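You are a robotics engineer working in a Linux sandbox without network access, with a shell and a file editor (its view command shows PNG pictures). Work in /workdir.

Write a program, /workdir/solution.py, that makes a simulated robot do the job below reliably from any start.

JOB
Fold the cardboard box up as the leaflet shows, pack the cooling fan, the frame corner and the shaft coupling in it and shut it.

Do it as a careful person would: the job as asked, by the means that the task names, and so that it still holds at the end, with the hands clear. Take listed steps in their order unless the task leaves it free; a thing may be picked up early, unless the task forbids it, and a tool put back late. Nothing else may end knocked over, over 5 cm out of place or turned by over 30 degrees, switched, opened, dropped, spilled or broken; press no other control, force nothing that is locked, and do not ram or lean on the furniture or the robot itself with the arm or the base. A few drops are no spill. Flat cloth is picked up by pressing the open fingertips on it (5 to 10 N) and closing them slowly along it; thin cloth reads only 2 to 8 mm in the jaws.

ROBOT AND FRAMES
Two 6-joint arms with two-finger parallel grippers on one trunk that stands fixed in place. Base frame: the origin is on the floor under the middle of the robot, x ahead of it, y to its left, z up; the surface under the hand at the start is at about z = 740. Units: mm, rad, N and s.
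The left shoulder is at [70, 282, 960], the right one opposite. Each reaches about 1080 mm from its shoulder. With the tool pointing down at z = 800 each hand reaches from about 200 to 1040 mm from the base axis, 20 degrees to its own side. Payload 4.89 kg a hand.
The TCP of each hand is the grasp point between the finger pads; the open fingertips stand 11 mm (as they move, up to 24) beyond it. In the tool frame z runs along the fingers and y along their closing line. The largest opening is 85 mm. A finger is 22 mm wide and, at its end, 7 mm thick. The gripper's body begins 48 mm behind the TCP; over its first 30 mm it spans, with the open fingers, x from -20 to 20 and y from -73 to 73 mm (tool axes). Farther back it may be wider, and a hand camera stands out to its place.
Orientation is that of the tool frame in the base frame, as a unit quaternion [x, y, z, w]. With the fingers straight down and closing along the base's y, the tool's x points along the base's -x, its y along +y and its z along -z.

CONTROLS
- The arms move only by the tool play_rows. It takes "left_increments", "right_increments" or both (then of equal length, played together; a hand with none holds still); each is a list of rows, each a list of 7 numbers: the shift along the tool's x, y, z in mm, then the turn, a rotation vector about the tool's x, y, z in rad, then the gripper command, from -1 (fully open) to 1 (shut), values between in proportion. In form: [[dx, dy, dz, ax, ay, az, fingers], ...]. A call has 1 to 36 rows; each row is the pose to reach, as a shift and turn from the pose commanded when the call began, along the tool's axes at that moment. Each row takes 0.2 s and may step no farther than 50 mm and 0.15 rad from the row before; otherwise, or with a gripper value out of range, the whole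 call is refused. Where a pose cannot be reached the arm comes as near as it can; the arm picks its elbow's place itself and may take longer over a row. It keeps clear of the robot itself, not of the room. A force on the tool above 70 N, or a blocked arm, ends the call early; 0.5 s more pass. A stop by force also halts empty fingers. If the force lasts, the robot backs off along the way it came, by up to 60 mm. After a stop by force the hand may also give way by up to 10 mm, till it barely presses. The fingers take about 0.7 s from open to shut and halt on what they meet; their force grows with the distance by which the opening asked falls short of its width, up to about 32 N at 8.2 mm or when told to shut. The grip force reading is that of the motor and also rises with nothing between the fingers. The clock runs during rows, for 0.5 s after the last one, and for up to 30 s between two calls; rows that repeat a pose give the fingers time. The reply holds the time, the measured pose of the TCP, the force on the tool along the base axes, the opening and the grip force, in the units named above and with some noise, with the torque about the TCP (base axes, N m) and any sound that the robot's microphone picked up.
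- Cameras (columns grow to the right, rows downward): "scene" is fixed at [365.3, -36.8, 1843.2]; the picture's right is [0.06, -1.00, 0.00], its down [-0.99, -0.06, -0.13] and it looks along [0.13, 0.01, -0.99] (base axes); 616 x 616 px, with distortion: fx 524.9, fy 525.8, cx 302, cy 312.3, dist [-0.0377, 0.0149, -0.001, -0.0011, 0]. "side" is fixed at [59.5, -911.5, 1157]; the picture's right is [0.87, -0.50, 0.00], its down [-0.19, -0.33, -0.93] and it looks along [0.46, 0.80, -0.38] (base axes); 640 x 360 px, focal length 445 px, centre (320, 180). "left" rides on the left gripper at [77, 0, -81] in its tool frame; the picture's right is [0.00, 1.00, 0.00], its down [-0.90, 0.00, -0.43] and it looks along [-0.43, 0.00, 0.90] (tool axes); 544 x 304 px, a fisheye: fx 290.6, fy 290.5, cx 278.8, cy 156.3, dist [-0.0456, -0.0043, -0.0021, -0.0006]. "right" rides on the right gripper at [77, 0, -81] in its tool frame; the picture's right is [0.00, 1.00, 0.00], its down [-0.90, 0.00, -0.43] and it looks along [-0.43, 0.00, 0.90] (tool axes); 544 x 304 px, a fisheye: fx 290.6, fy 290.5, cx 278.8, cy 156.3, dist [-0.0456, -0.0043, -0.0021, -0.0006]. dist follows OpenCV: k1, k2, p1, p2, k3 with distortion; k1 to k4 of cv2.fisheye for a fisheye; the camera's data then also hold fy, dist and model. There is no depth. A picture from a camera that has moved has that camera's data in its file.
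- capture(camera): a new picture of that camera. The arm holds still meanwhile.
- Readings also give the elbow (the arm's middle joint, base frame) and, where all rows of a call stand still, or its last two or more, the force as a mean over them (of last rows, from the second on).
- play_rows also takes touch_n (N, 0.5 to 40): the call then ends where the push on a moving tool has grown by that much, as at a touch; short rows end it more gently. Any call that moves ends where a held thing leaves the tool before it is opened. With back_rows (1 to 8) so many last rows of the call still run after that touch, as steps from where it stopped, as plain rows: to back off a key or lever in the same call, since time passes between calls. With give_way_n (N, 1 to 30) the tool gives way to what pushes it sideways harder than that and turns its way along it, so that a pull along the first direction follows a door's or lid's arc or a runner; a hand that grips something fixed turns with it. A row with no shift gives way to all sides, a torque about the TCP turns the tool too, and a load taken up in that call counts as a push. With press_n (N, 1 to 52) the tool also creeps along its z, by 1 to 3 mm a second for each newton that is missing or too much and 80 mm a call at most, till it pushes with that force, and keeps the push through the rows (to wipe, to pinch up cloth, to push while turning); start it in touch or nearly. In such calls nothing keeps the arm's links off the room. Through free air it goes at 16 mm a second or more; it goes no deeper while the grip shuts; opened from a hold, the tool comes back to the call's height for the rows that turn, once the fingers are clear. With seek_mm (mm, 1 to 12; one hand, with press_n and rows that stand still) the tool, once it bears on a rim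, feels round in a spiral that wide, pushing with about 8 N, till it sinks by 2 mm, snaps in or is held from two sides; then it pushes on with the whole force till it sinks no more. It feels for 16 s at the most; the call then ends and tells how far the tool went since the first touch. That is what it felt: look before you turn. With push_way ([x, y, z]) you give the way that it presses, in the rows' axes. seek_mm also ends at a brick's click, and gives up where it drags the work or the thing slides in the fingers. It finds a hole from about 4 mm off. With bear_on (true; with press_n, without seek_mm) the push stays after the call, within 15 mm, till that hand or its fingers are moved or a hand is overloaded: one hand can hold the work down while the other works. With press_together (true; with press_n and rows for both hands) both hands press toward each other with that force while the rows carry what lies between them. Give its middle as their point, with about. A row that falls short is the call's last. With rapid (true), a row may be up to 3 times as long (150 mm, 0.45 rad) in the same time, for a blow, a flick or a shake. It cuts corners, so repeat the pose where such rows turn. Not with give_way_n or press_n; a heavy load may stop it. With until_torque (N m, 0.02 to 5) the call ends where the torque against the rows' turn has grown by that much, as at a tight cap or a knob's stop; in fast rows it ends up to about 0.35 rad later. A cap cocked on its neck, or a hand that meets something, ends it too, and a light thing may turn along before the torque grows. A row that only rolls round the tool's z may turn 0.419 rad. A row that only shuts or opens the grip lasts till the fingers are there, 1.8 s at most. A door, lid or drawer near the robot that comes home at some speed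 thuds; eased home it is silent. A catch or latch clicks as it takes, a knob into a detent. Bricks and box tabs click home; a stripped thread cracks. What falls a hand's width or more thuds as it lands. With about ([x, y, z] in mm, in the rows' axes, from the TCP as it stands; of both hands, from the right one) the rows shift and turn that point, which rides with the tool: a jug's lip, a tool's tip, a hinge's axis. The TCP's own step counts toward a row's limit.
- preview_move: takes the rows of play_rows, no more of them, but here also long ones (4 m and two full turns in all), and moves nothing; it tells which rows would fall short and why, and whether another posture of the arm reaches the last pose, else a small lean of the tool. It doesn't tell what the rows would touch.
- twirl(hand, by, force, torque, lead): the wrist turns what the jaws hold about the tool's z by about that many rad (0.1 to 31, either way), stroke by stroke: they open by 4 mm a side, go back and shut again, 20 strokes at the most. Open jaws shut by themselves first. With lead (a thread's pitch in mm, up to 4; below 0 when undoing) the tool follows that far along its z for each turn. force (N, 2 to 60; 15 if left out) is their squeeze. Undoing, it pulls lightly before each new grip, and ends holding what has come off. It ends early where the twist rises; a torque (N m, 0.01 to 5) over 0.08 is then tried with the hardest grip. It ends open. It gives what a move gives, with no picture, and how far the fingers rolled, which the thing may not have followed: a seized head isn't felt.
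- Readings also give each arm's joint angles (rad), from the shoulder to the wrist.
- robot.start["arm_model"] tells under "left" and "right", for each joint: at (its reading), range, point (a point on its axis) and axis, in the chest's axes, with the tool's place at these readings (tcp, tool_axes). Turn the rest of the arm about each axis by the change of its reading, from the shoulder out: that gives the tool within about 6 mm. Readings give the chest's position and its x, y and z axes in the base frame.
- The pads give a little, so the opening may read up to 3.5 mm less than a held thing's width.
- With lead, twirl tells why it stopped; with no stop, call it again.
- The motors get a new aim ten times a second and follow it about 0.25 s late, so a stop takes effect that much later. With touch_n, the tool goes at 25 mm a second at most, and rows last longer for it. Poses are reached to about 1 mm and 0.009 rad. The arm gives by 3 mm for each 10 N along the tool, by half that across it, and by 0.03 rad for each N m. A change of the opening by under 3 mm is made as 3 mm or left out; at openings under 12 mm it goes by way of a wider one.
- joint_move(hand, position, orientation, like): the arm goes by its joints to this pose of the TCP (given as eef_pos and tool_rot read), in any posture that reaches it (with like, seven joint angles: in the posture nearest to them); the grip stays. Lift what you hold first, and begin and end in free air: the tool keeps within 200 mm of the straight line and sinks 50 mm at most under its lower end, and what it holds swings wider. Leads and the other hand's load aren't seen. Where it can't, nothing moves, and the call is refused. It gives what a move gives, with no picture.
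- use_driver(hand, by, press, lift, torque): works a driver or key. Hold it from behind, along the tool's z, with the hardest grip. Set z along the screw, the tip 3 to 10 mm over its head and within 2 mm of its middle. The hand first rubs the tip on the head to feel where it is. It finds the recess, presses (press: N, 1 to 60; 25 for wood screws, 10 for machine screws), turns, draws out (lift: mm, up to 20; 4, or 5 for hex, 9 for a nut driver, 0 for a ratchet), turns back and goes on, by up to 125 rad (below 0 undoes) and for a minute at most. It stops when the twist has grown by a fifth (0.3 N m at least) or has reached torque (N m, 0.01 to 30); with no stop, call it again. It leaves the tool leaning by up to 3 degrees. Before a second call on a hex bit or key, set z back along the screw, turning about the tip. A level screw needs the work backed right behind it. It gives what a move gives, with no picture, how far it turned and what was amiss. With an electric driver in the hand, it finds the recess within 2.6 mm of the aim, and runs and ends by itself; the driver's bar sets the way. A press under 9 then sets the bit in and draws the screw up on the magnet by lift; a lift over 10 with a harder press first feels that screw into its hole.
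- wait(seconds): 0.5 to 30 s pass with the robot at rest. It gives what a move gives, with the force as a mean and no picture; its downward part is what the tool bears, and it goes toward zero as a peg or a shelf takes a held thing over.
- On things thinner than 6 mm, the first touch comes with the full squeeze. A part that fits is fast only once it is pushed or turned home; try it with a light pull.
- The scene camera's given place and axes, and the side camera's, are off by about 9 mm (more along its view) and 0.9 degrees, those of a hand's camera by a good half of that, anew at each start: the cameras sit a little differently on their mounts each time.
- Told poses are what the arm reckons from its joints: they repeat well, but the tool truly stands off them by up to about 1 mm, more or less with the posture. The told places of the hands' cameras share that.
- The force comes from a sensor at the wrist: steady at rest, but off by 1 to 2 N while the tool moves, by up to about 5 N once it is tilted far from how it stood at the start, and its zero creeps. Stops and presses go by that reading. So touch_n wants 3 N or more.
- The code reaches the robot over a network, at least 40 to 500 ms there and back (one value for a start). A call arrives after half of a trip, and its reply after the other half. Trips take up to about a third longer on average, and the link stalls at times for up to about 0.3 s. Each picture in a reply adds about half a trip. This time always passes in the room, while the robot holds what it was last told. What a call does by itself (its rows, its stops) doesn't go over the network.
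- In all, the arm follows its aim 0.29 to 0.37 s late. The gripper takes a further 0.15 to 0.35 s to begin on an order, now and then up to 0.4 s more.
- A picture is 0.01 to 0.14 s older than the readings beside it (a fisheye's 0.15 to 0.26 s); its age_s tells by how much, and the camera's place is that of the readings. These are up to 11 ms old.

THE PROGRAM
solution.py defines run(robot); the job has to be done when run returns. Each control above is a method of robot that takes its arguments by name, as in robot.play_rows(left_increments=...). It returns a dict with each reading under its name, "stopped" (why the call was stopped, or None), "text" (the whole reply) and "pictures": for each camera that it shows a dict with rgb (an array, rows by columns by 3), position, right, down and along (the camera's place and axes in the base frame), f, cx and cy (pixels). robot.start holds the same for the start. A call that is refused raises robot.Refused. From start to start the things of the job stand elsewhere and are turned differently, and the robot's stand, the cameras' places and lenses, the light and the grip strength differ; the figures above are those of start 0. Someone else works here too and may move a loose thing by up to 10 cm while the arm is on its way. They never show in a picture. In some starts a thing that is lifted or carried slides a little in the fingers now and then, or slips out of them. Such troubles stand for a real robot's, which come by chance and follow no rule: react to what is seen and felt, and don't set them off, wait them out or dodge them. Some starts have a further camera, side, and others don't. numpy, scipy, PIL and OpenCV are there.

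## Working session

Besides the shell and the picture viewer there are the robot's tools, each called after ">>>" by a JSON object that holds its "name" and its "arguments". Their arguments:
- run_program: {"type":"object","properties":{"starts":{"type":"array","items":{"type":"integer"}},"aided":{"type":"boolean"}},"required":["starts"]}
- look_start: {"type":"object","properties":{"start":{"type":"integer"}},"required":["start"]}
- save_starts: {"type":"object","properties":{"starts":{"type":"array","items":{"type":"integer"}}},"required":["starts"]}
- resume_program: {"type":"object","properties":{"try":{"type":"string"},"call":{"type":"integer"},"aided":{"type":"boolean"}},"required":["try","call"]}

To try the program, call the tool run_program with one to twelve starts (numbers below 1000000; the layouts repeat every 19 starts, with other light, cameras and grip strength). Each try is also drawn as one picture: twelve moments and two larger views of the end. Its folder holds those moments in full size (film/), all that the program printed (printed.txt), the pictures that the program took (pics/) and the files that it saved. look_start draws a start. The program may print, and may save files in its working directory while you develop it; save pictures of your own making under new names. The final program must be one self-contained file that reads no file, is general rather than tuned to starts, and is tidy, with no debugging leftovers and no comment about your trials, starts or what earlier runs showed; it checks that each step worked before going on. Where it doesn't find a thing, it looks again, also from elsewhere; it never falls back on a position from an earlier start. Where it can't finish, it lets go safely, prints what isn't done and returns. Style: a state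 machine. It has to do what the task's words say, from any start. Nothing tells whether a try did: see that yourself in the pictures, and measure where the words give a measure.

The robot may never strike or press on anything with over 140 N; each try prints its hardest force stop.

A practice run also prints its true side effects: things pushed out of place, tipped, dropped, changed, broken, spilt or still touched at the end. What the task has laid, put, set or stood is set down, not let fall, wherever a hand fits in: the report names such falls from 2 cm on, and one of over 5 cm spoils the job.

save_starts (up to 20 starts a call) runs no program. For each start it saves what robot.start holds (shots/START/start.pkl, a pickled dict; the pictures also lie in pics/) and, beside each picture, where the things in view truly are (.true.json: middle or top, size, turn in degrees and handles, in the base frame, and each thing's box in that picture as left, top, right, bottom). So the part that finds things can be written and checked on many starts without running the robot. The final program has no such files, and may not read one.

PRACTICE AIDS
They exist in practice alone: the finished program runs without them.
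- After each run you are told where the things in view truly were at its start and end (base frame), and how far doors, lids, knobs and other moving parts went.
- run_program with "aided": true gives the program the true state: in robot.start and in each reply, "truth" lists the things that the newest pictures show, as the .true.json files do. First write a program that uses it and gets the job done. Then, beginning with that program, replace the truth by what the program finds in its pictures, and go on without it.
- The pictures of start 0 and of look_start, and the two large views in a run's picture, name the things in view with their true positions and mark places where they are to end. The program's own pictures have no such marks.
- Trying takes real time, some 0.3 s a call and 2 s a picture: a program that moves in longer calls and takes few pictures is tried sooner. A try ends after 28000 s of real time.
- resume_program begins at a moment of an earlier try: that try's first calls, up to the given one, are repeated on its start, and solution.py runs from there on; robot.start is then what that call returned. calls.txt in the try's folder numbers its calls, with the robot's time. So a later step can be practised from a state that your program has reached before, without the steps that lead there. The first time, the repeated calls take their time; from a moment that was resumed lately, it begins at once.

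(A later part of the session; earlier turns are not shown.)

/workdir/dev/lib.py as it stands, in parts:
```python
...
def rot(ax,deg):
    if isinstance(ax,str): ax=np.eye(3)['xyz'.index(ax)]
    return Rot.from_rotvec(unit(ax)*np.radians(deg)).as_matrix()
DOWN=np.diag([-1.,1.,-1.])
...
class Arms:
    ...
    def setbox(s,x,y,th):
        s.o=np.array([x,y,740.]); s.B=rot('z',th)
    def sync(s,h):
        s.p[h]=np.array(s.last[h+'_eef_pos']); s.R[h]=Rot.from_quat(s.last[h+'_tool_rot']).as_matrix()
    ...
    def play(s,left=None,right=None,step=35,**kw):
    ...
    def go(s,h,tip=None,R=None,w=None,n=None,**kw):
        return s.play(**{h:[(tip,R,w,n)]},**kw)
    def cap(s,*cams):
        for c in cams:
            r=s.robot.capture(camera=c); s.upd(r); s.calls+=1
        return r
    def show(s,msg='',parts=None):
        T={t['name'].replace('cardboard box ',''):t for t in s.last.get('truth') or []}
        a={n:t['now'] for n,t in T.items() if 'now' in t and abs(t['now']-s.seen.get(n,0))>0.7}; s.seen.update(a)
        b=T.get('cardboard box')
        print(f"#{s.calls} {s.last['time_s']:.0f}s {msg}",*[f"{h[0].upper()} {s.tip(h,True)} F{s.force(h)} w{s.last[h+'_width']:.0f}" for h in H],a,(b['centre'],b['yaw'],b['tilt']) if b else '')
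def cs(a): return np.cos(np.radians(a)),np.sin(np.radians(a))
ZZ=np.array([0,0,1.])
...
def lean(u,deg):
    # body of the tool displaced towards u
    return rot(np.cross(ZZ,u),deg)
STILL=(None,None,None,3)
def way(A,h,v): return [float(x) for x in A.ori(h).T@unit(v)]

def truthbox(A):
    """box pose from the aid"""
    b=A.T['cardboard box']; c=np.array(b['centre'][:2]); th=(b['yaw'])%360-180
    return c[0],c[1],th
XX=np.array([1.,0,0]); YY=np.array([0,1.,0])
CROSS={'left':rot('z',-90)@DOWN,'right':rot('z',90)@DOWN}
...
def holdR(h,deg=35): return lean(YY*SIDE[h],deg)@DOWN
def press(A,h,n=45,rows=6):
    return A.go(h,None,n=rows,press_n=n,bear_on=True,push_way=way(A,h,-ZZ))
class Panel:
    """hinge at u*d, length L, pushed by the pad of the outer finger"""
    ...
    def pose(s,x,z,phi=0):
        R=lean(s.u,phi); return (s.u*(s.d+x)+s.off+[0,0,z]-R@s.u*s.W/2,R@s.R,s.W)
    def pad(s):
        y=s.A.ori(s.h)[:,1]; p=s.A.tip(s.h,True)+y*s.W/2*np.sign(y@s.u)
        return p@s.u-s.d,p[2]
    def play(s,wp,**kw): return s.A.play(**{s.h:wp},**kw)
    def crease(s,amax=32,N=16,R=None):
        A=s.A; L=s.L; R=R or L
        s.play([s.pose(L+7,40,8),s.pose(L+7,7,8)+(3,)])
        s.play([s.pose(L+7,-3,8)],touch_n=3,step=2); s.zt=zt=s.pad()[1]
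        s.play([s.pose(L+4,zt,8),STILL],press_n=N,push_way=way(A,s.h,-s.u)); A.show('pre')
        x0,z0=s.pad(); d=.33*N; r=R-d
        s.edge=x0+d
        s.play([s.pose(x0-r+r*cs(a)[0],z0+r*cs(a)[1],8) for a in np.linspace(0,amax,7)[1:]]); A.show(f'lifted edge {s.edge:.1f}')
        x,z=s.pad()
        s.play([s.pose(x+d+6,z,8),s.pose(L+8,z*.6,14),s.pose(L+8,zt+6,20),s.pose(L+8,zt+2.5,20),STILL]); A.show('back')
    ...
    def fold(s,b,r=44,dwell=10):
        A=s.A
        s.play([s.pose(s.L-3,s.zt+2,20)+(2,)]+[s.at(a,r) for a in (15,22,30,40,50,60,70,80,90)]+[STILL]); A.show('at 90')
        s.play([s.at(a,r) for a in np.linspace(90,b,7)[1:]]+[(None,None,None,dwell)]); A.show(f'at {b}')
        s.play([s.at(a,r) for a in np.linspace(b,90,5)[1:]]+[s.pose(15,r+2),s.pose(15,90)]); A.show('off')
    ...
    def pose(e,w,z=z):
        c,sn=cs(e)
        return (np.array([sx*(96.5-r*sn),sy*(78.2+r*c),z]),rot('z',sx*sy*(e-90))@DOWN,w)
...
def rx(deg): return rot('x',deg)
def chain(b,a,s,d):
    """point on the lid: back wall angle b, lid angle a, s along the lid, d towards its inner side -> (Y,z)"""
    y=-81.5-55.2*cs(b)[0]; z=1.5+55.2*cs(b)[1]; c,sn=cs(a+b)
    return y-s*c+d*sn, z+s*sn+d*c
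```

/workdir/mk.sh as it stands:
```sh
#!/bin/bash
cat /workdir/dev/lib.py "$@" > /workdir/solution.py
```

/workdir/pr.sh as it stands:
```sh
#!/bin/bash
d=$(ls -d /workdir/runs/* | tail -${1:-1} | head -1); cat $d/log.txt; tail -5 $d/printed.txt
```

```bash
cd /workdir; ./pr.sh; tail -5 runs/017*/calls.txt
```

```text
#1 221s grip wall L [ 0.5 77.9 34.6] F[ 0.3 -0.3  0.6] w10 R [   0. -197.  109.] F[-1.2  0.6 -0.2] w0 {'wall top': 93.9, 'front wall': 89.6, 'inner wall': 86.6, 'left front ear': 89.6, 'right front ear': 89.6, 'left side': 89.7, 'right side': 89.7, 'left back ear': 85.5} ([471.0, -188.0, 742.0], 174.0, 0)
#2 226s moved L [ -0.   78.3 100.1] F[ 0.2 -0.1 -0.2] w36 R [ -20.6 -295.9  109. ] F[-1.2  0.8 -0.1] w0 {'wall top': 92.3} ([469.0, -88.0, 742.0], 180.0, 0)
#5 233s held L [  -0.  -169.8    5.7] F[-4.   5.  44.5] w0 R [-132.2 -232.6   92.3] F[-0.2  0.3  0.3] w30 {'right back ear': 85.9} ([470.0, -88.0, 741.0], 180.0, 0)
   >> right hand out of reach, approached as far as the arm can: row 2 (row 2: the arm would meet the robot's body; short by 11.0 mm and 0.0 rad)
   >> right hand out of reach, approached as far as the arm can: row 3 (row 3: the arm would meet the robot's body; short by 4.0 mm and 0.0 rad)
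#8 239s pre L [   0.1 -169.9    5.7] F[-3.7  4.7 44.9] w0 R [-113.2 -232.3   51.6] F[-0.7  0.2  0.2] w30 {} ([470.0, -89.0, 742.0], 180.0, 0)
#9 242s lifted edge 41.4 L [   0.  -169.9    5.7] F[-4.1  5.3 46.8] w0 R [-105.1 -231.6   75.2] F[-0.9  0.7  0.2] w30 {} ([470.0, -89.0, 741.0], 180.0, 0)
   >> right hand out of reach, approached as far as the arm can: row 2 (row 2: the arm would meet the robot's body; short by 20.0 mm and 0.07 rad)
#10 243s back L [   0.1 -169.9    5.7] F[-3.5  4.9 46.3] w0 R [-122.9 -231.5   63.4] F[-0.4  0.4  0.4] w30 {} ([470.0, -89.0, 742.0], 180.0, 0)
   >> right hand out of reach, approached as far as the arm can: row 1 (row 1: the arm would meet the robot's body; short by 4.0 mm and 0.087 rad)
#11 245s at 90 L [   0.1 -170.     5.7] F[-3.9  5.1 46.6] w0 R [-123.4 -232.1   62.9] F[-0.4  0.3  0.4] w30 {} ([470.0, -89.0, 742.0], 180.0, 0)
#12 249s at 176 L [   0.2 -170.     5.7] F[-3.2  5.2 46.4] w0 R [ -39.4 -231.7    5.4] F[-0.5  0.2  0.1] w30 {} ([470.0, -89.0, 742.0], 180.0, 0)
#13 252s off L [   0.2 -170.1    5.7] F[-3.2  5.  46.1] w0 R [ -91.9 -231.8   89.8] F[-0.5  0.4  0. ] w30 {} ([470.0, -89.0, 742.0], 180.0, 0)
   >> stopped in row 5 (right hand): touch
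#17 260s pre L [   0.3 -170.2    5.7] F[-3.6  4.8 47. ] w0 R [ 121.4 -232.3    4.6] F[16.2  0.4 -0.1] w33 {'left lid wing': 3.3} ([470.0, -89.0, 742.0], 180.0, 0)
#18 263s lifted edge 49.6 L [   0.3 -170.3    5.7] F[-3.2  4.2 46.6] w0 R [ 112.6 -232.3   29.9] F[11.4  1.7  3.8] w32 {'left lid wing': 36.1} ([470.0, -89.0, 742.0], 180.0, 0)
#19 265s back L [   0.3 -170.3    5.7] F[-3.2  3.7 46.4] w0 R [ 127.5 -232.2    6.9] F[-0.7  0.5  3.3] w30 {'left lid wing': 13.4} ([470.0, -89.0, 742.0], 180.0, 0)
#20 269s at 90 L [   0.3 -170.3    5.7] F[-2.8  3.9 46.7] w0 R [  73.6 -232.1   37.9] F[ 3.2  1.2 -0.6] w30 {'left lid wing': 95.6} ([470.0, -89.0, 742.0], 180.0, 0)
#21 274s at 176 L [   0.3 -170.3    5.4] F[-2.8  3.7 46.4] w0 R [  34.5 -232.4    8.3] F[0.2 0.7 6.6] w30 {'left lid wing': 172.0} ([470.0, -89.0, 742.0], 180.0, 0)
#22 276s off L [   0.3 -170.3    5.4] F[-2.6  3.7 46.8] w0 R [  87.4 -232.    89. ] F[-0.6  0.5 -0.1] w30 {'left lid wing': 96.9} ([470.0, -89.0, 742.0], 180.0, 0)
   >> stopped in row 5 (right hand): touch
#26 286s pre L [   0.7 -170.     5.4] F[-2.2  4.8 46.6] w0 R [  34.2 -319.8    2.9] F[ -3.5 -14.2   0.8] w32 {} ([470.0, -89.0, 742.0], 180.0, 0)
#27 289s lifted edge 50.2 L [   0.8 -169.8    5.4] F[-1.8  5.6 46.4] w0 R [  34.5 -312.3   26.8] F[ -4.8 -11.1   3. ] w32 {'lid flap': 31.6} ([469.0, -88.0, 742.0], -180.0, 0)
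#28 291s back L [   0.9 -169.8    5.4] F[-2.   5.3 46.3] w0 R [  35.4 -325.4    7.7] F[-1.2  0.6  0.4] w30 {'lid flap': 10.5} ([469.0, -88.0, 742.0], -180.0, 0)
#29 295s at 90 L [   0.9 -169.8    5.4] F[-1.7  5.1 46.2] w0 R [  35.4 -273.    39. ] F[-1.1 -2.6 -1.3] w30 {'lid flap': 94.1} ([469.0, -88.0, 742.0], -180.0, 0)
#30 301s at 176 L [   0.8 -169.8    5.5] F[-1.1  4.6 46.2] w0 R [  35.2 -233.8    8.1] F[-1.8 -2.4  4.7] w30 {'lid flap': 172.0} ([470.0, -88.0, 742.0], -180.0, 0)
#31 303s off L [   0.8 -169.8    5.5] F[-1.1  4.5 46.2] w0 R [  34.6 -286.6   90.4] F[-0.9  0.3 -0.1] w30 {'lid flap': 98.7} ([470.0, -88.0, 742.0], -180.0, 0)
#34 303s end L [   0.8 -169.8    5.5] F[-1.1  4.5 46.2] w0 R [  34.6 -286.6   90.4] F[-0.9  0.3 -0.1] w30 {} ([470.0, -88.0, 742.0], -180.0, 0)
101 300.6 s play_rows
102 303.1 s play_rows
103 303.6 s capture
104 304.3 s capture
105 304.9 s capture
```

```bash
cd /workdir; cat > dev/e7.py <<'E'
def run(robot):
    A=Arms(robot); A.setbox(470,-88.3,0); A.w['right']=30; A.w['left']=0
    near=Panel(A,'left','',-XX,92,47,-YY*232,CROSS['left'])
    A.play(left=[([0,-165,30],None,0,2),([0,-120,110],None,0,2),([-100,-170,110],CROSS['left'],30),near.pose(54,90,8)],right=[([60,-330,110],None,0),([60,-330,110],holdR('right'),0,8),([45,-240,70],None,0,6),([45,-222,25],None,0,2),([45,-222,10],None,0,2),STILL],step=45)
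    A.sync('left'); press(A,'right'); A.show('held')
    near.crease(amax=36); near.fold(176,r=38)
    # left holds the wall top, right takes the far wing
    A.play(left=[([-60,0,120],holdR('left',10)@rot('z',45),0),([0,80,100],holdR('left',40),0),([0,78,66],None,0,2),STILL],right=[([45,-230,30],None,0,2),([60,-250,90],None,0,2),([88,-290,90],lean(-YY,40)@CROSS['right'],40),STILL],step=45)
    A.sync('right'); press(A,'left',20); A.setbox(*truthbox(A)); A.show('held')
    def grip(b,w,up=0,out=0):
        y,z=chain(b,0,95+up*.8,18+up); return ([89.5,y,z],rx(-b)@lean(-YY,45)@CROSS['right'],w)
    A.play(right=[grip(0,40,40),grip(0,40)+(3,),grip(0,0)+(1,),STILL]); A.show('wing gripped')
    for b0,b1 in((0,45),(45,80),(80,92)):
        A.play(right=[grip(b,0) for b in np.linspace(b0,b1,8)[1:]]+[STILL]); A.show(f'raised {b1}')
    A.play(right=[(None,None,None,20)]); A.show('dwelt'); A.cap('side')
    A.play(right=[grip(b,0) for b in np.linspace(92,52,8)[1:]]+[STILL,(None,None,40,1),STILL,grip(52,40,45),STILL]); A.show('released')
    A.cap('side','scene'); A.show('end')
E
./mk.sh dev/e7.py
```

```text
(no output)
```

>>> {"name": "resume_program", "arguments": {"try": "017_start5", "call": 102, "aided": true}}

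```text
start 5: the program ran to its end; ended at 364 s after 21 calls; force stops 0; side effects: none; picture: runs/018_start5/film.png
truly, at the start (base frame, mm): cardboard box middle [472.0, -186.0, 741.0], turned 174.0 degrees; cooling fan middle [669.0, 101.0, 758.0], turned -134.0 degrees; cardboard box inside top [472.0, -188.0, 743.0], turned 174.0 degrees; frame corner middle [613.0, 166.0, 762.0], turned -148.0 degrees; shaft coupling middle [558.0, 231.0, 763.0], turned -140.0 degrees; cardboard box left back ear middle [584.0, -307.0, 741.0], turned to 0.0 degrees (shut 90.0, open 0.0); cardboard box leaflet middle [812.0, -261.0, 873.0], turned -103.0 degrees; cardboard box left side middle [596.0, -200.0, 741.0], turned to 0.0 degrees (shut 90.0, open 0.0); cardboard box left lid wing middle [561.0, -414.0, 741.0], turned to 0.0 degrees (shut 90.0, open 0.0); cardboard box back wall middle [460.0, -294.0, 741.0], turned to -0.0 degrees (shut 90.0, open 0.0); spares board middle [613.0, 166.0, 744.0], turned -140.0 degrees; cardboard box lid middle [449.0, -398.0, 741.0], turned to 0.0 degrees (shut 90.0, open 0.0); cardboard box left front ear middle [608.0, -93.0, 741.0], turned to -0.0 degrees (shut 90.0, open 0.0); cardboard box lid flap middle [437.0, -497.0, 741.0], turned to 0.0 degrees (shut 90.0, open 0.0); cardboard box front wall middle [485.0, -77.0, 741.0], turned to -0.0 degrees (shut 90.0, open 0.0); cardboard box right back ear middle [337.0, -279.0, 741.0], turned to 0.0 degrees (shut 90.0, open 0.0)
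truly, at the end (base frame, mm): cardboard box middle [522.0, -119.0, 741.0], turned 172.0 degrees; cooling fan middle [669.0, 101.0, 758.0], turned -134.0 degrees; cardboard box inside top [522.0, -121.0, 743.0], turned 172.0 degrees; frame corner middle [613.0, 166.0, 762.0], turned -148.0 degrees; shaft coupling middle [558.0, 231.0, 763.0], turned -140.0 degrees; cardboard box right front ear middle [466.0, -32.0, 769.0], turned to 89.6 degrees (shut 90.0, open 0.0); cardboard box front wall middle [533.0, -38.0, 769.0], turned to 89.5 degrees (shut 90.0, open 0.0); cardboard box wall top middle [533.0, -41.0, 796.0], turned to 91.1 degrees (shut 90.0, open 0.0); cardboard box inner wall middle [532.0, -45.0, 769.0], turned to 88.1 degrees (shut 90.0, open 0.0); cardboard box right side middle [426.0, -106.0, 769.0], turned to 89.6 degrees (shut 90.0, open 0.0); cardboard box left lid wing middle [588.0, -319.0, 821.0], turned to 88.2 degrees (shut 90.0, open 0.0); cardboard box left front ear middle [600.0, -51.0, 769.0], turned to 89.6 degrees (shut 90.0, open 0.0); cardboard box lid flap middle [488.0, -364.0, 860.0], turned to 98.6 degrees (shut 90.0, open 0.0); cardboard box lid middle [495.0, -315.0, 802.0], turned to 12.5 degrees (shut 90.0, open 0.0); cardboard box left back ear middle [578.0, -208.0, 769.0], turned to 85.6 degrees (shut 90.0, open 0.0); cardboard box right back ear middle [444.0, -189.0, 769.0], turned to 86.0 degrees (shut 90.0, open 0.0)
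truly, parts that move: cardboard box left back ear turns from 90 (shut) to 0 (open) degrees: 0 at the start, 0 to 87.3 on the way, 85.6 at the end; cardboard box left side turns from 90 (shut) to 0 (open) degrees: 0 at the start, 0 to 89.7 on the way, 89.6 at the end; cardboard box left lid wing turns from 90 (shut) to 0 (open) degrees: 0 at the start, 0 to 172 on the way, 88.2 at the end; cardboard box back wall turns from 90 (shut) to 0 (open) degrees: -0 at the start, -0.2 to 55 on the way, 55 at the end; cardboard box lid turns from 90 (shut) to 0 (open) degrees: 0 at the start, -0.3 to 34.1 on the way, 12.5 at the end; cardboard box left front ear turns from 90 (shut) to 0 (open) degrees: -0 at the start, -0 to 89.6 on the way, 89.6 at the end; cardboard box lid flap turns from 90 (shut) to 0 (open) degrees: 0 at the start, 0 to 172 on the way, 98.6 at the end; cardboard box front wall turns from 90 (shut) to 0 (open) degrees: -0 at the start, -0 to 89.6 on the way, 89.5 at the end
```

```bash
cd /workdir; ./pr.sh; tail -12 runs/018*/calls.txt; CTR=470,-150,760 HW=300 ./mont.py -1 _ 3 600
```

```text
#2 312s held L [-131.  -234.    69.7] F[-0.4 -0.2  0.6] w30 R [  46.9 -221.8   21. ] F[-7.7 12.5 46.6] w0 {'left lid wing': 96.9, 'lid flap': 103.3, 'left back ear': 85.5, 'right back ear': 85.8, 'left side': 89.6, 'right side': 89.6, 'inner wall': 87.0} ([469.0, -86.0, 742.0], -180.0, 0)
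   >> stopped in row 5 (left hand): touch
#5 318s pre L [-114.8 -231.5    3.1] F[-0.4 -0.2  0.3] w30 R [  45.8 -221.9    3.6] F[-3.5  6.6 33.6] w0 {'lid flap': 146.3, 'wall top': 92.2} ([524.0, -121.0, 742.0], 169.0, 0)
#6 321s lifted edge 42.9 L [-107.  -232.1   27.4] F[ 0.1 -0.3  0.4] w30 R [  45.8 -222.     3.6] F[-3.5  6.7 34.1] w0 {} ([524.0, -121.0, 742.0], 169.0, 0)
   >> left hand out of reach, approached as far as the arm can: row 2 (row 2: the arm would meet the other arm; short by 4.0 mm and 0.017 rad)
#7 322s back L [-130.3 -232.3   20.7] F[ 0.1 -0.3  0.3] w30 R [  45.8 -222.     3.5] F[-3.8  7.2 37.8] w0 {} ([524.0, -121.0, 742.0], 169.0, 0)
   >> left hand out of reach, approached as far as the arm can: row 1 (row 1: the arm would meet the other arm; short by 7.0 mm and 0.07 rad)
#8 324s at 90 L [-130.7 -231.9   20.1] F[ 0.2 -0.2  0.6] w30 R [  45.8 -222.     3.5] F[-3.9  7.4 37.6] w0 {} ([524.0, -121.0, 742.0], 169.0, 0)
#9 328s at 176 L [ -39.1 -232.3    6.4] F[-0.1 -0.4  0.2] w30 R [  45.8 -222.     3.7] F[-3.7  5.9 37.1] w0 {'lid flap': 147.4} ([524.0, -121.0, 742.0], 169.0, 0)
#10 331s off L [ -92.1 -232.3   90.4] F[ 0.1  0.  -0.1] w30 R [  45.8 -222.1    3.7] F[-4.   5.5 36.6] w0 {} ([524.0, -121.0, 742.0], 169.0, 0)
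#12 339s held L [-73.4 108.1  41.7] F[2.4 0.5 1.1] w0 R [  69.4 -244.7   58.7] F[-1.4  0.4  0.1] w40 {'right front ear': 89.6, 'left lid wing': 86.4, 'front wall': 89.5, 'lid flap': 98.7} ([526.0, -129.0, 741.0], 171.0, 0)
#13 342s wing gripped L [-73.4 108.4  26.5] F[1.8 0.2 1.3] w0 R [  89.4 -231.4   19.3] F[-1.2  0.5  0.5] w3 {'left lid wing': 89.9} ([523.0, -130.0, 741.0], 171.0, 0)
#14 345s raised 45 L [-73.4 108.4  26.5] F[2.  0.1 1.2] w0 R [  89.1 -175.3  120. ] F[-0.9 -0.3  0.6] w3 {'lid': 25.1, 'back wall': 11.8} ([525.0, -117.0, 752.0], 171.0, 8)
#15 349s raised 80 L [-73.8 108.8  26.5] F[0.7 2.  1. ] w0 R [ 89.6 -89.9 151.9] F[ 2.  -2.9  0.4] w3 {'left lid wing': 86.8, 'wall top': 91.2, 'inner wall': 88.1, 'lid': 34.1, 'back wall': 41.9} ([522.0, -106.0, 749.0], 175.0, 4)
#16 352s raised 92 L [-73.6 108.6  26.5] F[1.5 1.3 1.3] w0 R [ 89.3 -58.3 150.1] F[ 1.6 -2.3  0.3] w3 {'left lid wing': 85.7, 'left back ear': 87.3, 'back wall': 55.0} ([519.0, -104.0, 746.0], 176.0, 3)
#17 357s dwelt L [-73.6 108.6  26.5] F[1.3 1.3 1. ] w0 R [ 89.3 -58.2 150.2] F[ 1.5 -1.9  0.5] w3 {} ([519.0, -104.0, 746.0], 176.0, 3)
#19 362s released L [-73.5 108.4  26.6] F[2.2 0.6 1.3] w0 R [  89.6 -146.   186.9] F[-0.6  0.   0.1] w40 {'left lid wing': 88.2, 'lid': 12.5, 'left back ear': 85.6} ([522.0, -119.0, 741.0], 172.0, 0)
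#21 362s end L [-73.5 108.4  26.6] F[2.2 0.6 1.3] w0 R [  89.6 -146.   186.9] F[-0.6  0.   0.1] w40 {} ([522.0, -119.0, 741.0], 172.0, 0)
112 330.9 s play_rows
113 336.9 s play_rows
114 339.3 s play_rows
115 342.3 s play_rows
116 345.4 s play_rows
117 348.6 s play_rows
118 351.7 s play_rows
119 356.8 s play_rows
120 357.2 s capture
121 362.4 s play_rows
122 362.8 s capture
123 363.5 s capture
/workdir/runs/018_start5 3
```

View /workdir/tmp/a.png

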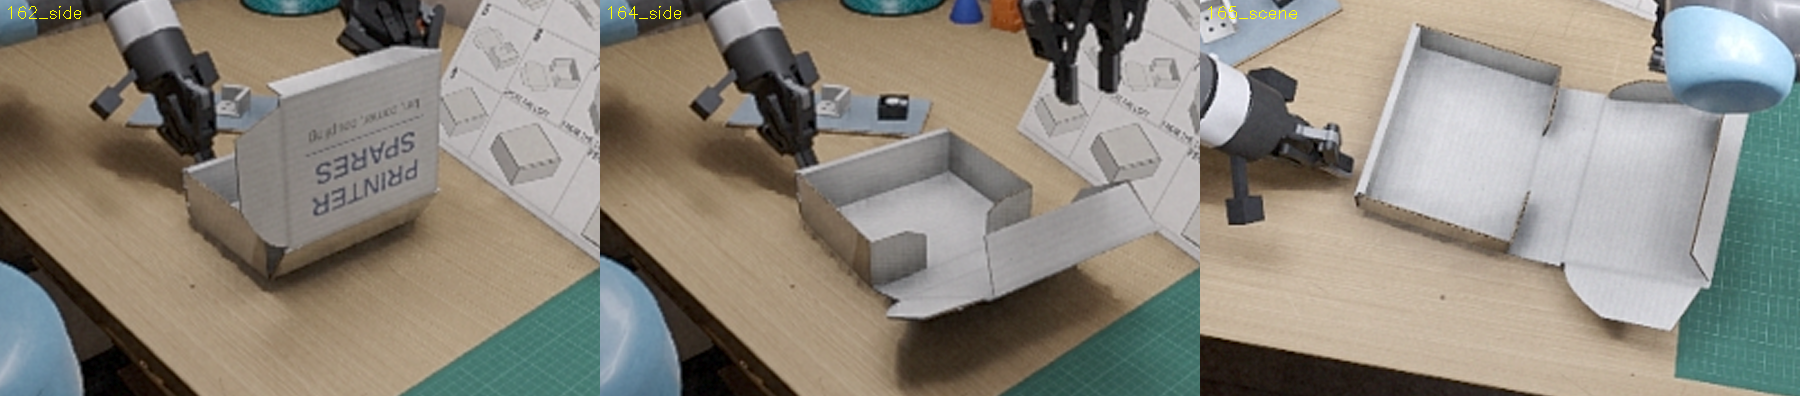

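```bash
cd /workdir; sed -n 88,96p runs/017*/calls.txt; cat >> dev/lib.py <<'E'
def grip_front(A,extra={}):
    A.play(left=[([0,78.2,95],DOWN,40),STILL,([0,78.2,35],DOWN,40,3),([0,78.2,35],DOWN,0,1),STILL,STILL],**extra); A.show('grip wall')
def move(A,x,y,th=0):
    A.setbox(x,y,th)
    A.play(left=[([0,78.2,35],DOWN,0,10),STILL,(None,None,35,1),STILL,([0,78.2,100],DOWN,35)]); A.show('moved')
E
cat > dev/e7.py <<'E'
def run(robot):
    A=Arms(robot); A.setbox(470,-88.3,0); A.w['right']=30; A.w['left']=0
    near=Panel(A,'right','',-XX,92,47,-YY*232,CROSS['right'])
    flap=Panel(A,'right','',-YY,289.8,46,XX*35,DOWN)
    A.play(left=[([0,-165,30],None,0,2),([0,-120,110],None,0,2)]); A.sync('left')
    grip_front(A); move(A,570,-88)
    A.play(left=[([0,-120,110],holdR('left',42),0),([0,-168,30],None,0),([0,-170,10],None,0,2),STILL],right=[([-100,-260,110],CROSS['right'],30),near.pose(54,90,8)],step=45)
    press(A,'left'); A.show('held')
    near.crease(amax=36); near.fold(176,r=38)
    A.play(right=[([50,-300,90],DOWN,30),flap.pose(54,90,8)])
    flap.crease(amax=35); flap.fold(176,r=37,dwell=15)
    A.play(left=[([0,-165,30],None,0,2),([0,-120,110],None,0,2),([0,60,110],holdR('left',30),0),([0,45,30],None,0),([0,45,10],None,0,2),STILL],right=[STILL,STILL,([88,-290,90],lean(-YY,40)@CROSS['right'],40),STILL],step=45)
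    A.sync('left'); press(A,'left',20); A.setbox(*truthbox(A)); A.show('held')
    def grip(b,w,up=0,out=0):
        y,z=chain(b,0,95+up*.8,18+up); return ([89.5,y,z],rx(-b)@lean(-YY,55)@CROSS['right'],w)
    A.play(right=[grip(0,40,40),grip(0,40)+(3,),grip(0,0)+(1,),STILL]); A.show('wing gripped')
    for b0,b1 in((0,45),(45,75),(75,90)):
        A.play(right=[grip(b,0) for b in np.linspace(b0,b1,8)[1:]]+[STILL]); A.show(f'raised {b1}')
    A.play(right=[(None,None,None,20)]); A.show('dwelt'); A.cap('side')
    A.play(right=[grip(b,0) for b in np.linspace(90,52,8)[1:]]+[STILL,(None,None,40,1),STILL,grip(52,40,45),STILL]); A.show('released')
    A.cap('side','scene'); A.show('end')
E
./mk.sh dev/e7.py
```

```text
88 260.4 s play_rows
89 262.8 s play_rows
90 265.3 s play_rows
91 269.2 s play_rows
92 273.6 s play_rows
93 276.2 s play_rows
94 280.3 s play_rows
95 282.4 s play_rows
96 284.5 s play_rows
```

>>> {"name": "resume_program", "arguments": {"try": "017_start5", "call": 93, "aided": true}}

```text
start 5: the program ran to its end; ended at 376 s after 33 calls; force stops 1, the hardest at 70 N; side effects: spares roll is still touched; picture: runs/019_start5/film.png
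truly, at the start (base frame, mm): cardboard box middle [472.0, -186.0, 741.0], turned 174.0 degrees; cooling fan middle [669.0, 101.0, 758.0], turned -134.0 degrees; cardboard box inside top [472.0, -188.0, 743.0], turned 174.0 degrees; frame corner middle [613.0, 166.0, 762.0], turned -148.0 degrees; shaft coupling middle [558.0, 231.0, 763.0], turned -140.0 degrees; cardboard box left back ear middle [584.0, -307.0, 741.0], turned to 0.0 degrees (shut 90.0, open 0.0); cardboard box leaflet middle [812.0, -261.0, 873.0], turned -103.0 degrees; cardboard box left side middle [596.0, -200.0, 741.0], turned to 0.0 degrees (shut 90.0, open 0.0); cardboard box left lid wing middle [561.0, -414.0, 741.0], turned to 0.0 degrees (shut 90.0, open 0.0); cardboard box back wall middle [460.0, -294.0, 741.0], turned to -0.0 degrees (shut 90.0, open 0.0); spares board middle [613.0, 166.0, 744.0], turned -140.0 degrees; cardboard box lid middle [449.0, -398.0, 741.0], turned to 0.0 degrees (shut 90.0, open 0.0); cardboard box left front ear middle [608.0, -93.0, 741.0], turned to -0.0 degrees (shut 90.0, open 0.0); cardboard box lid flap middle [437.0, -497.0, 741.0], turned to 0.0 degrees (shut 90.0, open 0.0); cardboard box front wall middle [485.0, -77.0, 741.0], turned to -0.0 degrees (shut 90.0, open 0.0); cardboard box right back ear middle [337.0, -279.0, 741.0], turned to 0.0 degrees (shut 90.0, open 0.0)
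truly, at the end (base frame, mm): cardboard box middle [570.0, -85.0, 741.0], turned 179.0 degrees; cooling fan middle [669.0, 101.0, 758.0], turned -134.0 degrees; cardboard box inside top [570.0, -87.0, 743.0], turned 179.0 degrees; frame corner middle [613.0, 166.0, 762.0], turned -148.0 degrees; shaft coupling middle [558.0, 231.0, 763.0], turned -140.0 degrees; cardboard box wall top middle [571.0, -7.0, 796.0], turned to 92.3 degrees (shut 90.0, open 0.0); cardboard box inner wall middle [571.0, -11.0, 769.0], turned to 86.9 degrees (shut 90.0, open 0.0); cardboard box front wall middle [571.0, -4.0, 769.0], turned to 89.5 degrees (shut 90.0, open 0.0); cardboard box left front ear middle [638.0, -8.0, 769.0], turned to 89.6 degrees (shut 90.0, open 0.0); cardboard box right front ear middle [504.0, -6.0, 769.0], turned to 89.6 degrees (shut 90.0, open 0.0); cardboard box left side middle [667.0, -86.0, 769.0], turned to 89.6 degrees (shut 90.0, open 0.0); cardboard box left lid wing middle [661.0, -263.0, 840.0], turned to 90.1 degrees (shut 90.0, open 0.0); cardboard box right side middle [474.0, -85.0, 769.0], turned to 89.6 degrees (shut 90.0, open 0.0); cardboard box left back ear middle [637.0, -167.0, 769.0], turned to 85.7 degrees (shut 90.0, open 0.0); cardboard box right back ear middle [502.0, -165.0, 769.0], turned to 86.0 degrees (shut 90.0, open 0.0); cardboard box back wall middle [569.0, -189.0, 758.0], turned to 37.3 degrees (shut 90.0, open 0.0)
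truly, parts that move: cardboard box left back ear turns from 90 (shut) to 0 (open) degrees: 0 at the start, 0 to 89.5 on the way, 85.7 at the end; cardboard box left side turns from 90 (shut) to 0 (open) degrees: 0 at the start, 0 to 89.7 on the way, 89.6 at the end; cardboard box left lid wing turns from 90 (shut) to 0 (open) degrees: 0 at the start, 0 to 172 on the way, 90.1 at the end; cardboard box back wall turns from 90 (shut) to 0 (open) degrees: -0 at the start, -0.2 to 88.1 on the way, 37.3 at the end; cardboard box lid turns from 90 (shut) to 0 (open) degrees: 0 at the start, -0.3 to 5.7 on the way, -0.3 at the end; cardboard box left front ear turns from 90 (shut) to 0 (open) degrees: -0 at the start, -0 to 89.6 on the way, 89.6 at the end; cardboard box lid flap turns from 90 (shut) to 0 (open) degrees: 0 at the start, 0 to 0.2 on the way, 0.1 at the end; cardboard box front wall turns from 90 (shut) to 0 (open) degrees: -0 at the start, -0 to 90.4 on the way, 89.5 at the end
```

```bash
cd /workdir; ./pr.sh; tail -12 runs/019*/calls.txt; CTR=570,-150,760 HW=300 ./mont.py -1 _ 3 600
```

```text
#2 283s grip wall L [ 0.6 78.4 34.6] F[0.1 0.  0.2] w10 R [  87.3 -232.    88.2] F[-0.5  0.5 -0.3] w30 {'wall top': 92.2, 'front wall': 89.6, 'inner wall': 88.3, 'right front ear': 89.6, 'left lid wing': 96.9, 'left side': 89.7, 'right side': 89.7, 'left back ear': 85.4, 'right back ear': 85.8} ([470.0, -89.0, 742.0], 180.0, 0)
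#3 288s moved L [ 0.7 77.8 99.9] F[-0.2  0.   0.5] w36 R [ -12.8 -232.3   88.2] F[-0.6  0.5 -0.3] w30 {'wall top': 90.8} ([570.0, -89.0, 741.0], 180.0, 0)
#5 295s held L [   0.3 -170.1    5.7] F[-6.1  5.8 44.7] w0 R [-131.4 -232.1   92.3] F[-0.7  0.3 -0.1] w30 {} ([570.0, -89.0, 742.0], 180.0, 0)
   >> stopped in row 5 (right hand): touch
#8 301s pre L [   0.4 -170.2    5.8] F[-5.4  5.1 46.3] w0 R [-123.  -232.5    2. ] F[-11.3  -0.4   4. ] w32 {} ([570.0, -89.0, 742.0], 180.0, 0)
#9 303s lifted edge 51.1 L [   0.8 -170.3    5.8] F[-3.8  4.7 45.9] w0 R [-115.3 -232.8   26.7] F[-11.1  -1.8   1.7] w32 {'right lid wing': 31.5} ([571.0, -89.0, 742.0], 180.0, 0)
#10 306s back L [   0.9 -170.4    5.8] F[-4.1  4.5 46.2] w0 R [-129.1 -232.     8.6] F[-0.5  0.8  0.3] w30 {'right lid wing': 10.5} ([571.0, -89.0, 742.0], 180.0, 0)
#11 310s at 90 L [   1.  -170.4    5.8] F[-3.6  5.2 46.1] w0 R [ -76.5 -232.4   39.4] F[-3.8 -0.2 -1.4] w30 {'right lid wing': 92.0} ([571.0, -89.0, 742.0], 180.0, 0)
#12 314s at 176 L [   1.1 -170.5    5.8] F[-3.2  5.  46.3] w0 R [ -35.4 -232.4    8.7] F[-1.7 -0.9  2.7] w30 {'right lid wing': 171.5} ([571.0, -89.0, 742.0], 180.0, 0)
#13 317s off L [   1.2 -170.5    5.8] F[-2.3  4.6 46. ] w0 R [ -89.4 -232.1   91.1] F[-0.7  0.4 -0.3] w30 {'right lid wing': 96.2} ([571.0, -89.0, 742.0], 180.0, 0)
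#17 327s pre L [   1.6 -170.8    5.8] F[-2.2  4.3 46.1] w0 R [  38.9 -307.6    5.5] F[-0.9  0.   0.3] w30 {} ([571.0, -89.0, 742.0], 180.0, 0)
#18 330s lifted edge 37.9 L [   1.6 -170.8    5.8] F[-2.2  3.9 46.1] w0 R [  35.  -300.3   29.4] F[-1.   0.7 -0.3] w30 {} ([571.0, -89.0, 742.0], 180.0, 0)
#19 332s back L [   1.6 -170.9    5.8] F[-2.   4.7 46. ] w0 R [  34.9 -329.7    8.6] F[-1.4  0.8  0.2] w30 {} ([571.0, -89.0, 742.0], 180.0, 0)
#20 336s at 90 L [   1.7 -170.9    5.8] F[-1.5  3.8 46.3] w0 R [  35.3 -276.4   39.2] F[-0.6  0.2 -0.1] w30 {} ([571.0, -89.0, 742.0], 180.0, 0)
#21 342s at 176 L [   1.8 -171.     5.8] F[-1.3  3.5 46.1] w0 R [  35.5 -238.     6. ] F[-0.8  0.2  0.1] w30 {} ([571.0, -89.0, 742.0], 180.0, 0)
#22 344s off L [   1.8 -171.     5.8] F[-1.   3.2 45.9] w0 R [  35.2 -290.4   90.4] F[-0.8  0.3 -0.2] w30 {} ([571.0, -89.0, 742.0], 180.0, 0)
   >> stopped in row 13 (left hand): the force on the tool passed its limit at 70 N (the readings are from after the stop); the commanded pose is now the measured one
#24 350s held L [ 0.9 44.  30.9] F[-0.5 -0.4 19.7] w0 R [  54.  -292.3   90.9] F[-0.7  0.5 -0.2] w40 {'wall top': 92.3, 'inner wall': 86.9} ([570.0, -86.0, 742.0], 180.0, 0)
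#25 354s wing gripped L [ 0.9 44.2 30.9] F[-0.4  0.3 19.8] w0 R [  89.6 -231.3   19.4] F[0.2 0.7 0.6] w3 {'left lid wing': 90.1} ([570.0, -86.0, 742.0], 180.0, 0)
#26 358s raised 45 L [ 1.4 44.4 30.7] F[-1.1  2.2 19.8] w0 R [  90.4 -177.   121.6] F[ 0.6 -3.8 -0.1] w3 {'front wall': 90.4, 'lid': 5.7} ([570.0, -86.0, 744.0], 180.0, 2)
#27 361s raised 75 L [ 1.3 44.  30.7] F[-0.9  1.1 20. ] w0 R [  90.9 -104.2  151.9] F[ 1.3 -3.   0.3] w3 {'lid': 3.0, 'back wall': 72.3, 'left back ear': 88.5} ([570.0, -85.0, 742.0], 180.0, 1)
#28 364s raised 90 L [ 1.3 43.9 30.6] F[-0.8  0.9 19.9] w0 R [ 91.1 -64.2 152.4] F[ 2.7 -2.7  0.1] w3 {'back wall': 88.0, 'left back ear': 89.5} ([570.0, -85.0, 742.0], 179.0, 0)
#29 369s dwelt L [ 1.4 43.9 30.7] F[-0.4  1.  19.9] w0 R [ 90.9 -64.2 152.3] F[ 2.3 -2.7  0.3] w3 {} ([570.0, -85.0, 742.0], 179.0, 0)
#31 375s released L [ 1.4 43.9 30.7] F[-0.3  0.4 20.1] w0 R [  90.2 -146.8  186.9] F[-0.9  0.2  0.3] w40 {'front wall': 89.5, 'left back ear': 85.7, 'back wall': 37.3, 'lid': -0.3} ([570.0, -85.0, 741.0], 179.0, 0)
#33 375s end L [ 1.4 43.9 30.7] F[-0.3  0.4 20.1] w0 R [  90.2 -146.8  186.9] F[-0.9  0.2  0.3] w40 {} ([570.0, -85.0, 741.0], 179.0, 0)
115 344.2 s play_rows
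116 347.7 s play_rows
117 350.0 s play_rows
118 354.5 s play_rows
119 357.6 s play_rows
120 360.8 s play_rows
121 363.9 s play_rows
122 369.1 s play_rows
123 369.6 s capture
124 374.7 s play_rows
125 375.1 s capture
126 375.8 s capture
/workdir/runs/019_start5 3
```

View /workdir/tmp/a.png

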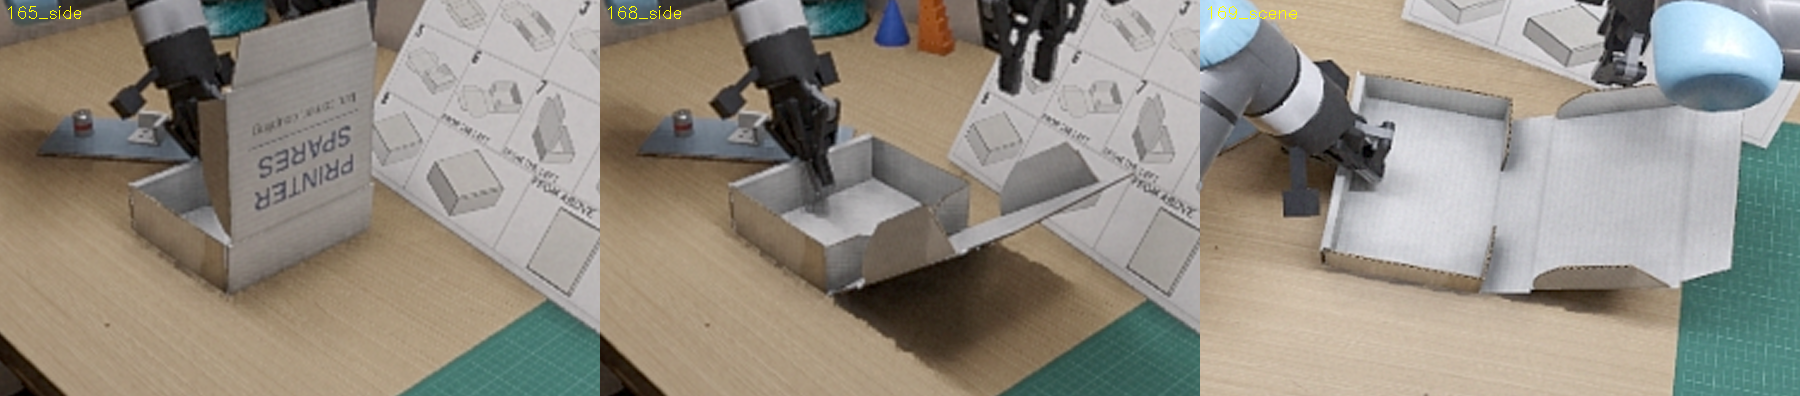

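```bash
cd /workdir; sed -n 104,110p runs/019*/calls.txt; python3 - <<'E'
s=open('dev/lib.py').read()
s=s.replace("""s.play([s.pose(L+7,40,8),s.pose(L+7,7,8)+(3,)])
""","""s.play([s.pose(L+7,40,8),s.pose(L+7,7,8)+(3,)]); A.show('low')
""").replace("s.zt=zt=s.pad()[1]\n","s.zt=zt=s.pad()[1]; A.show(f'touched {zt:.1f}')\n")
open('dev/lib.py','w').write(s)
E
cat > dev/e8.py <<'E'
def run(robot):
    A=Arms(robot); A.setbox(570,-88,0); A.w['right']=30; A.w['left']=0
    flap=Panel(A,'right','',-YY,289.8,46,XX*35,DOWN)
    A.play(right=[([50,-300,90],DOWN,30),flap.pose(54,90,8)]); A.show('above')
    flap.crease(amax=35); A.cap('right')
E
./mk.sh dev/e8.py
```

```text
104 309.8 s play_rows
105 314.1 s play_rows
106 316.8 s play_rows
107 320.9 s play_rows
108 323.1 s play_rows
109 325.3 s play_rows
110 327.3 s play_rows
```

>>> {"name": "resume_program", "arguments": {"try": "019_start5", "call": 106, "aided": true}}

```text
start 5: the program ran to its end; ended at 333 s after 7 calls; force stops 0; side effects: spares lid is still touched; picture: runs/020_start5/film.png
truly, at the start (base frame, mm): cardboard box middle [472.0, -186.0, 741.0], turned 174.0 degrees; cooling fan middle [669.0, 101.0, 758.0], turned -134.0 degrees; cardboard box inside top [472.0, -188.0, 743.0], turned 174.0 degrees; frame corner middle [613.0, 166.0, 762.0], turned -148.0 degrees; shaft coupling middle [558.0, 231.0, 763.0], turned -140.0 degrees; cardboard box left back ear middle [584.0, -307.0, 741.0], turned to 0.0 degrees (shut 90.0, open 0.0); cardboard box leaflet middle [812.0, -261.0, 873.0], turned -103.0 degrees; cardboard box left side middle [596.0, -200.0, 741.0], turned to 0.0 degrees (shut 90.0, open 0.0); cardboard box left lid wing middle [561.0, -414.0,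 741.0], turned to 0.0 degrees (shut 90.0, open 0.0); cardboard box back wall middle [460.0, -294.0, 741.0], turned to -0.0 degrees (shut 90.0, open 0.0); spares board middle [613.0, 166.0, 744.0], turned -140.0 degrees; cardboard box lid middle [449.0, -398.0, 741.0], turned to 0.0 degrees (shut 90.0, open 0.0); cardboard box left front ear middle [608.0, -93.0, 741.0], turned to -0.0 degrees (shut 90.0, open 0.0); cardboard box lid flap middle [437.0, -497.0, 741.0], turned to 0.0 degrees (shut 90.0, open 0.0); cardboard box front wall middle [485.0, -77.0, 741.0], turned to -0.0 degrees (shut 90.0, open 0.0); cardboard box right back ear middle [337.0, -279.0, 741.0], turned to 0.0 degrees (shut 90.0, open 0.0)
truly, at the end (base frame, mm): cardboard box middle [571.0, -89.0, 742.0], turned -180.0 degrees; cooling fan middle [669.0, 101.0, 758.0], turned -134.0 degrees; cardboard box inside top [571.0, -91.0, 743.0], turned -180.0 degrees; shaft coupling middle [558.0, 231.0, 763.0], turned -140.0 degrees; cardboard box lid flap middle [571.0, -401.0, 746.0], turned to 12.1 degrees (shut 90.0, open 0.0); cardboard box back wall middle [571.0, -198.0, 741.0], turned to -0.2 degrees (shut 90.0, open 0.0); cardboard box lid middle [571.0, -302.0, 741.0], turned to 0.2 degrees (shut 90.0, open 0.0); cardboard box left back ear middle [638.0, -169.0, 769.0], turned to 85.4 degrees (shut 90.0, open 0.0); cardboard box right back ear middle [504.0, -169.0, 769.0], turned to 85.7 degrees (shut 90.0, open 0.0); cardboard box left lid wing middle [661.0, -306.0, 762.0], turned to 96.8 degrees (shut 90.0, open 0.0); cardboard box right lid wing middle [481.0, -306.0, 762.0], turned to 96.2 degrees (shut 90.0, open 0.0); cardboard box left side middle [668.0, -89.0, 769.0],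 turned to 89.6 degrees (shut 90.0, open 0.0); cardboard box right side middle [474.0, -89.0, 769.0], turned to 89.6 degrees (shut 90.0, open 0.0); cardboard box inner wall middle [571.0, -14.0, 769.0], turned to 88.5 degrees (shut 90.0, open 0.0); cardboard box wall top middle [571.0, -10.0, 796.0], turned to 90.8 degrees (shut 90.0, open 0.0); cardboard box leaflet middle [812.0, -261.0, 873.0], turned -103.0 degrees
truly, parts that move: cardboard box left back ear turns from 90 (shut) to 0 (open) degrees: 0 at the start, 0 to 85.5 on the way, 85.4 at the end; cardboard box left side turns from 90 (shut) to 0 (open) degrees: 0 at the start, 0 to 89.7 on the way, 89.6 at the end; cardboard box left lid wing turns from 90 (shut) to 0 (open) degrees: 0 at the start, 0 to 96.9 on the way, 96.8 at the end; cardboard box back wall turns from 90 (shut) to 0 (open) degrees: -0 at the start, -0.2 to -0 on the way, -0.2 at the end; cardboard box lid turns from 90 (shut) to 0 (open) degrees: 0 at the start, 0 to 0.2 on the way, 0.2 at the end; cardboard box left front ear turns from 90 (shut) to 0 (open) degrees: -0 at the start, -0 to -0 on the way, -0 at the end; cardboard box lid flap turns from 90 (shut) to 0 (open) degrees: 0 at the start, 0 to 34.1 on the way, 12.1 at the end; cardboard box front wall turns from 90 (shut) to 0 (open) degrees: -0 at the start, -0 to -0 on the way, -0 at the end
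```

```bash
cd /workdir; ./pr.sh
```

```text
#1 321s above L [   1.3 -170.8    5.8] F[-2.3  5.9 46.4] w0 R [  34.9 -329.2   91.9] F[-0.9  0.6  0. ] w30 {'left back ear': 85.4, 'right back ear': 85.8, 'left lid wing': 96.9, 'right lid wing': 96.2, 'left side': 89.6, 'right side': 89.6, 'inner wall': 88.5, 'wall top': 90.8} ([571.0, -89.0, 742.0], 180.0, 0)
#2 323s low L [   1.3 -170.8    5.8] F[-2.6  4.6 46.5] w0 R [  34.9 -328.1    8.9] F[-0.9  0.4  0.2] w30 {} ([571.0, -89.0, 742.0], 180.0, 0)
   >> stopped in row 5 (right hand): touch
#3 325s touched 0.3 L [   1.3 -170.9    5.8] F[-2.1  4.2 46. ] w0 R [  35.3 -328.     2.3] F[-1.3  1.   1.4] w30 {} ([571.0, -89.0, 742.0], 180.0, 0)
#4 327s pre L [   1.4 -170.7    5.7] F[-2.5  5.1 46.3] w0 R [  34.9 -320.2    2.9] F[  0.  -15.2   0.5] w32 {'lid flap': 0.8} ([571.0, -89.0, 742.0], 180.0, 0)
#5 330s lifted edge 50.5 L [   1.4 -170.7    5.7] F[-1.8  5.  45.8] w0 R [  35.1 -312.2   28.4] F[ -2.9 -12.7   4.3] w32 {'lid flap': 34.1} ([571.0, -89.0, 742.0], -180.0, 0)
#6 332s back L [   1.5 -170.7    5.7] F[-1.9  5.  46.1] w0 R [  34.2 -324.5    7.2] F[-1.2  1.2  0.5] w30 {'lid flap': 12.1} ([571.0, -89.0, 742.0], -180.0, 0)
```

```bash
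cd /workdir; tail -3 runs/020*/calls.txt; python3 - <<'E'
s=open('dev/lib.py').read()
s=s.replace("s.play([s.pose(L+7,-3,8)],touch_n=3,step=2);","s.play([s.pose(L+7,-7,8)],touch_n=3,step=2); A.sync(s.h);")
s+='''
def hold_rim(A,n=15,right=None):
    R=holdR('left',45)
    A.play(left=[([0,95,100],R,0),([0,84,70],R,0,2),([0,83,63],R,0,2),STILL],right=right,step=45); A.sync('left'); press(A,'left',n); A.show('held rim')
def wing_pose(b,w,up=0,a=0):
    y,z=chain(b,a,95+up*.8,18+up); return ([89.5,y,z],rx(-b-a)@lean(-YY,55)@CROSS['right'],w)
def push_pose(b,a,gap=0,s0=70):
    e=a+b; lam=np.interp(e,[37,65,105,180],[75,60,50,25]); y,z=chain(b,a,s0,-1.5-gap-7*abs(cs(lam+e-90)[0]))
    return ([0,y,z],lean(-YY,lam)@DOWN,0)
'''
open('dev/lib.py','w').write(s)
E
cat > dev/e8.py <<'E'
def run(robot):
    A=Arms(robot); A.setbox(570.5,-88.5,0); A.w['right']=30; A.w['left']=0
    flap=Panel(A,'right','',-YY,289.8,46,XX*35,DOWN); flap.zt=.3
    flap.fold(176,r=37,dwell=15)
    A.play(left=[([0,-165,30],None,0,2),([0,-120,110],None,0,2)]); A.sync('left')
    hold_rim(A,15,[([88,-290,90],lean(-YY,40)@CROSS['right'],40),STILL])
    g=wing_pose
    A.play(right=[g(0,40,40),g(0,40)+(3,),g(0,0)+(1,),STILL]); A.show('wing gripped')
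    A.play(right=[g(b,0) for b in np.linspace(0,92,16)[1:]]+[(None,None,None,20)]); A.show('raised')
    A.play(right=[g(b,0) for b in np.linspace(92,42,8)[1:]]+[STILL,(None,None,40,1),STILL,g(42,40,45),STILL]); A.show('released')
    p=push_pose
    A.play(right=[([60,-300,210],lean(-YY,30)@rot('z',45)@DOWN,0),([0,-340,160],lean(-YY,60)@DOWN,0),([0,-300,90],lean(-YY,75)@DOWN,0),p(37,0,20,100),p(37,0,8),STILL]); A.show('behind'); A.cap('side')
    A.play(right=[p(45,2),p(60,5),p(75,10),p(90,15),STILL]); A.show('back up')
    for a0,a1 in((15,40),(40,55),(55,66),(66,76),(76,84),(84,90)):
        A.play(right=[p(90,a) for a in np.linspace(a0,a1,5)[1:]]+[STILL]); A.show(f'lid {a1}')
        if a1 in(55,76): A.cap('side')
    A.sync('right'); A.go('right',None,n=10,press_n=12,push_way=way(A,'right',-ZZ)); A.show('pressed'); A.cap('side')
    for a in (86,80,70,55):
        A.play(right=[p(90,a)+(3,),STILL]); A.show(f'back {a}')
    A.cap('side','scene'); A.show('end')
E
./mk.sh dev/e8.py
```

```text
111 329.5 s play_rows
112 332.0 s play_rows
113 332.5 s capture
```

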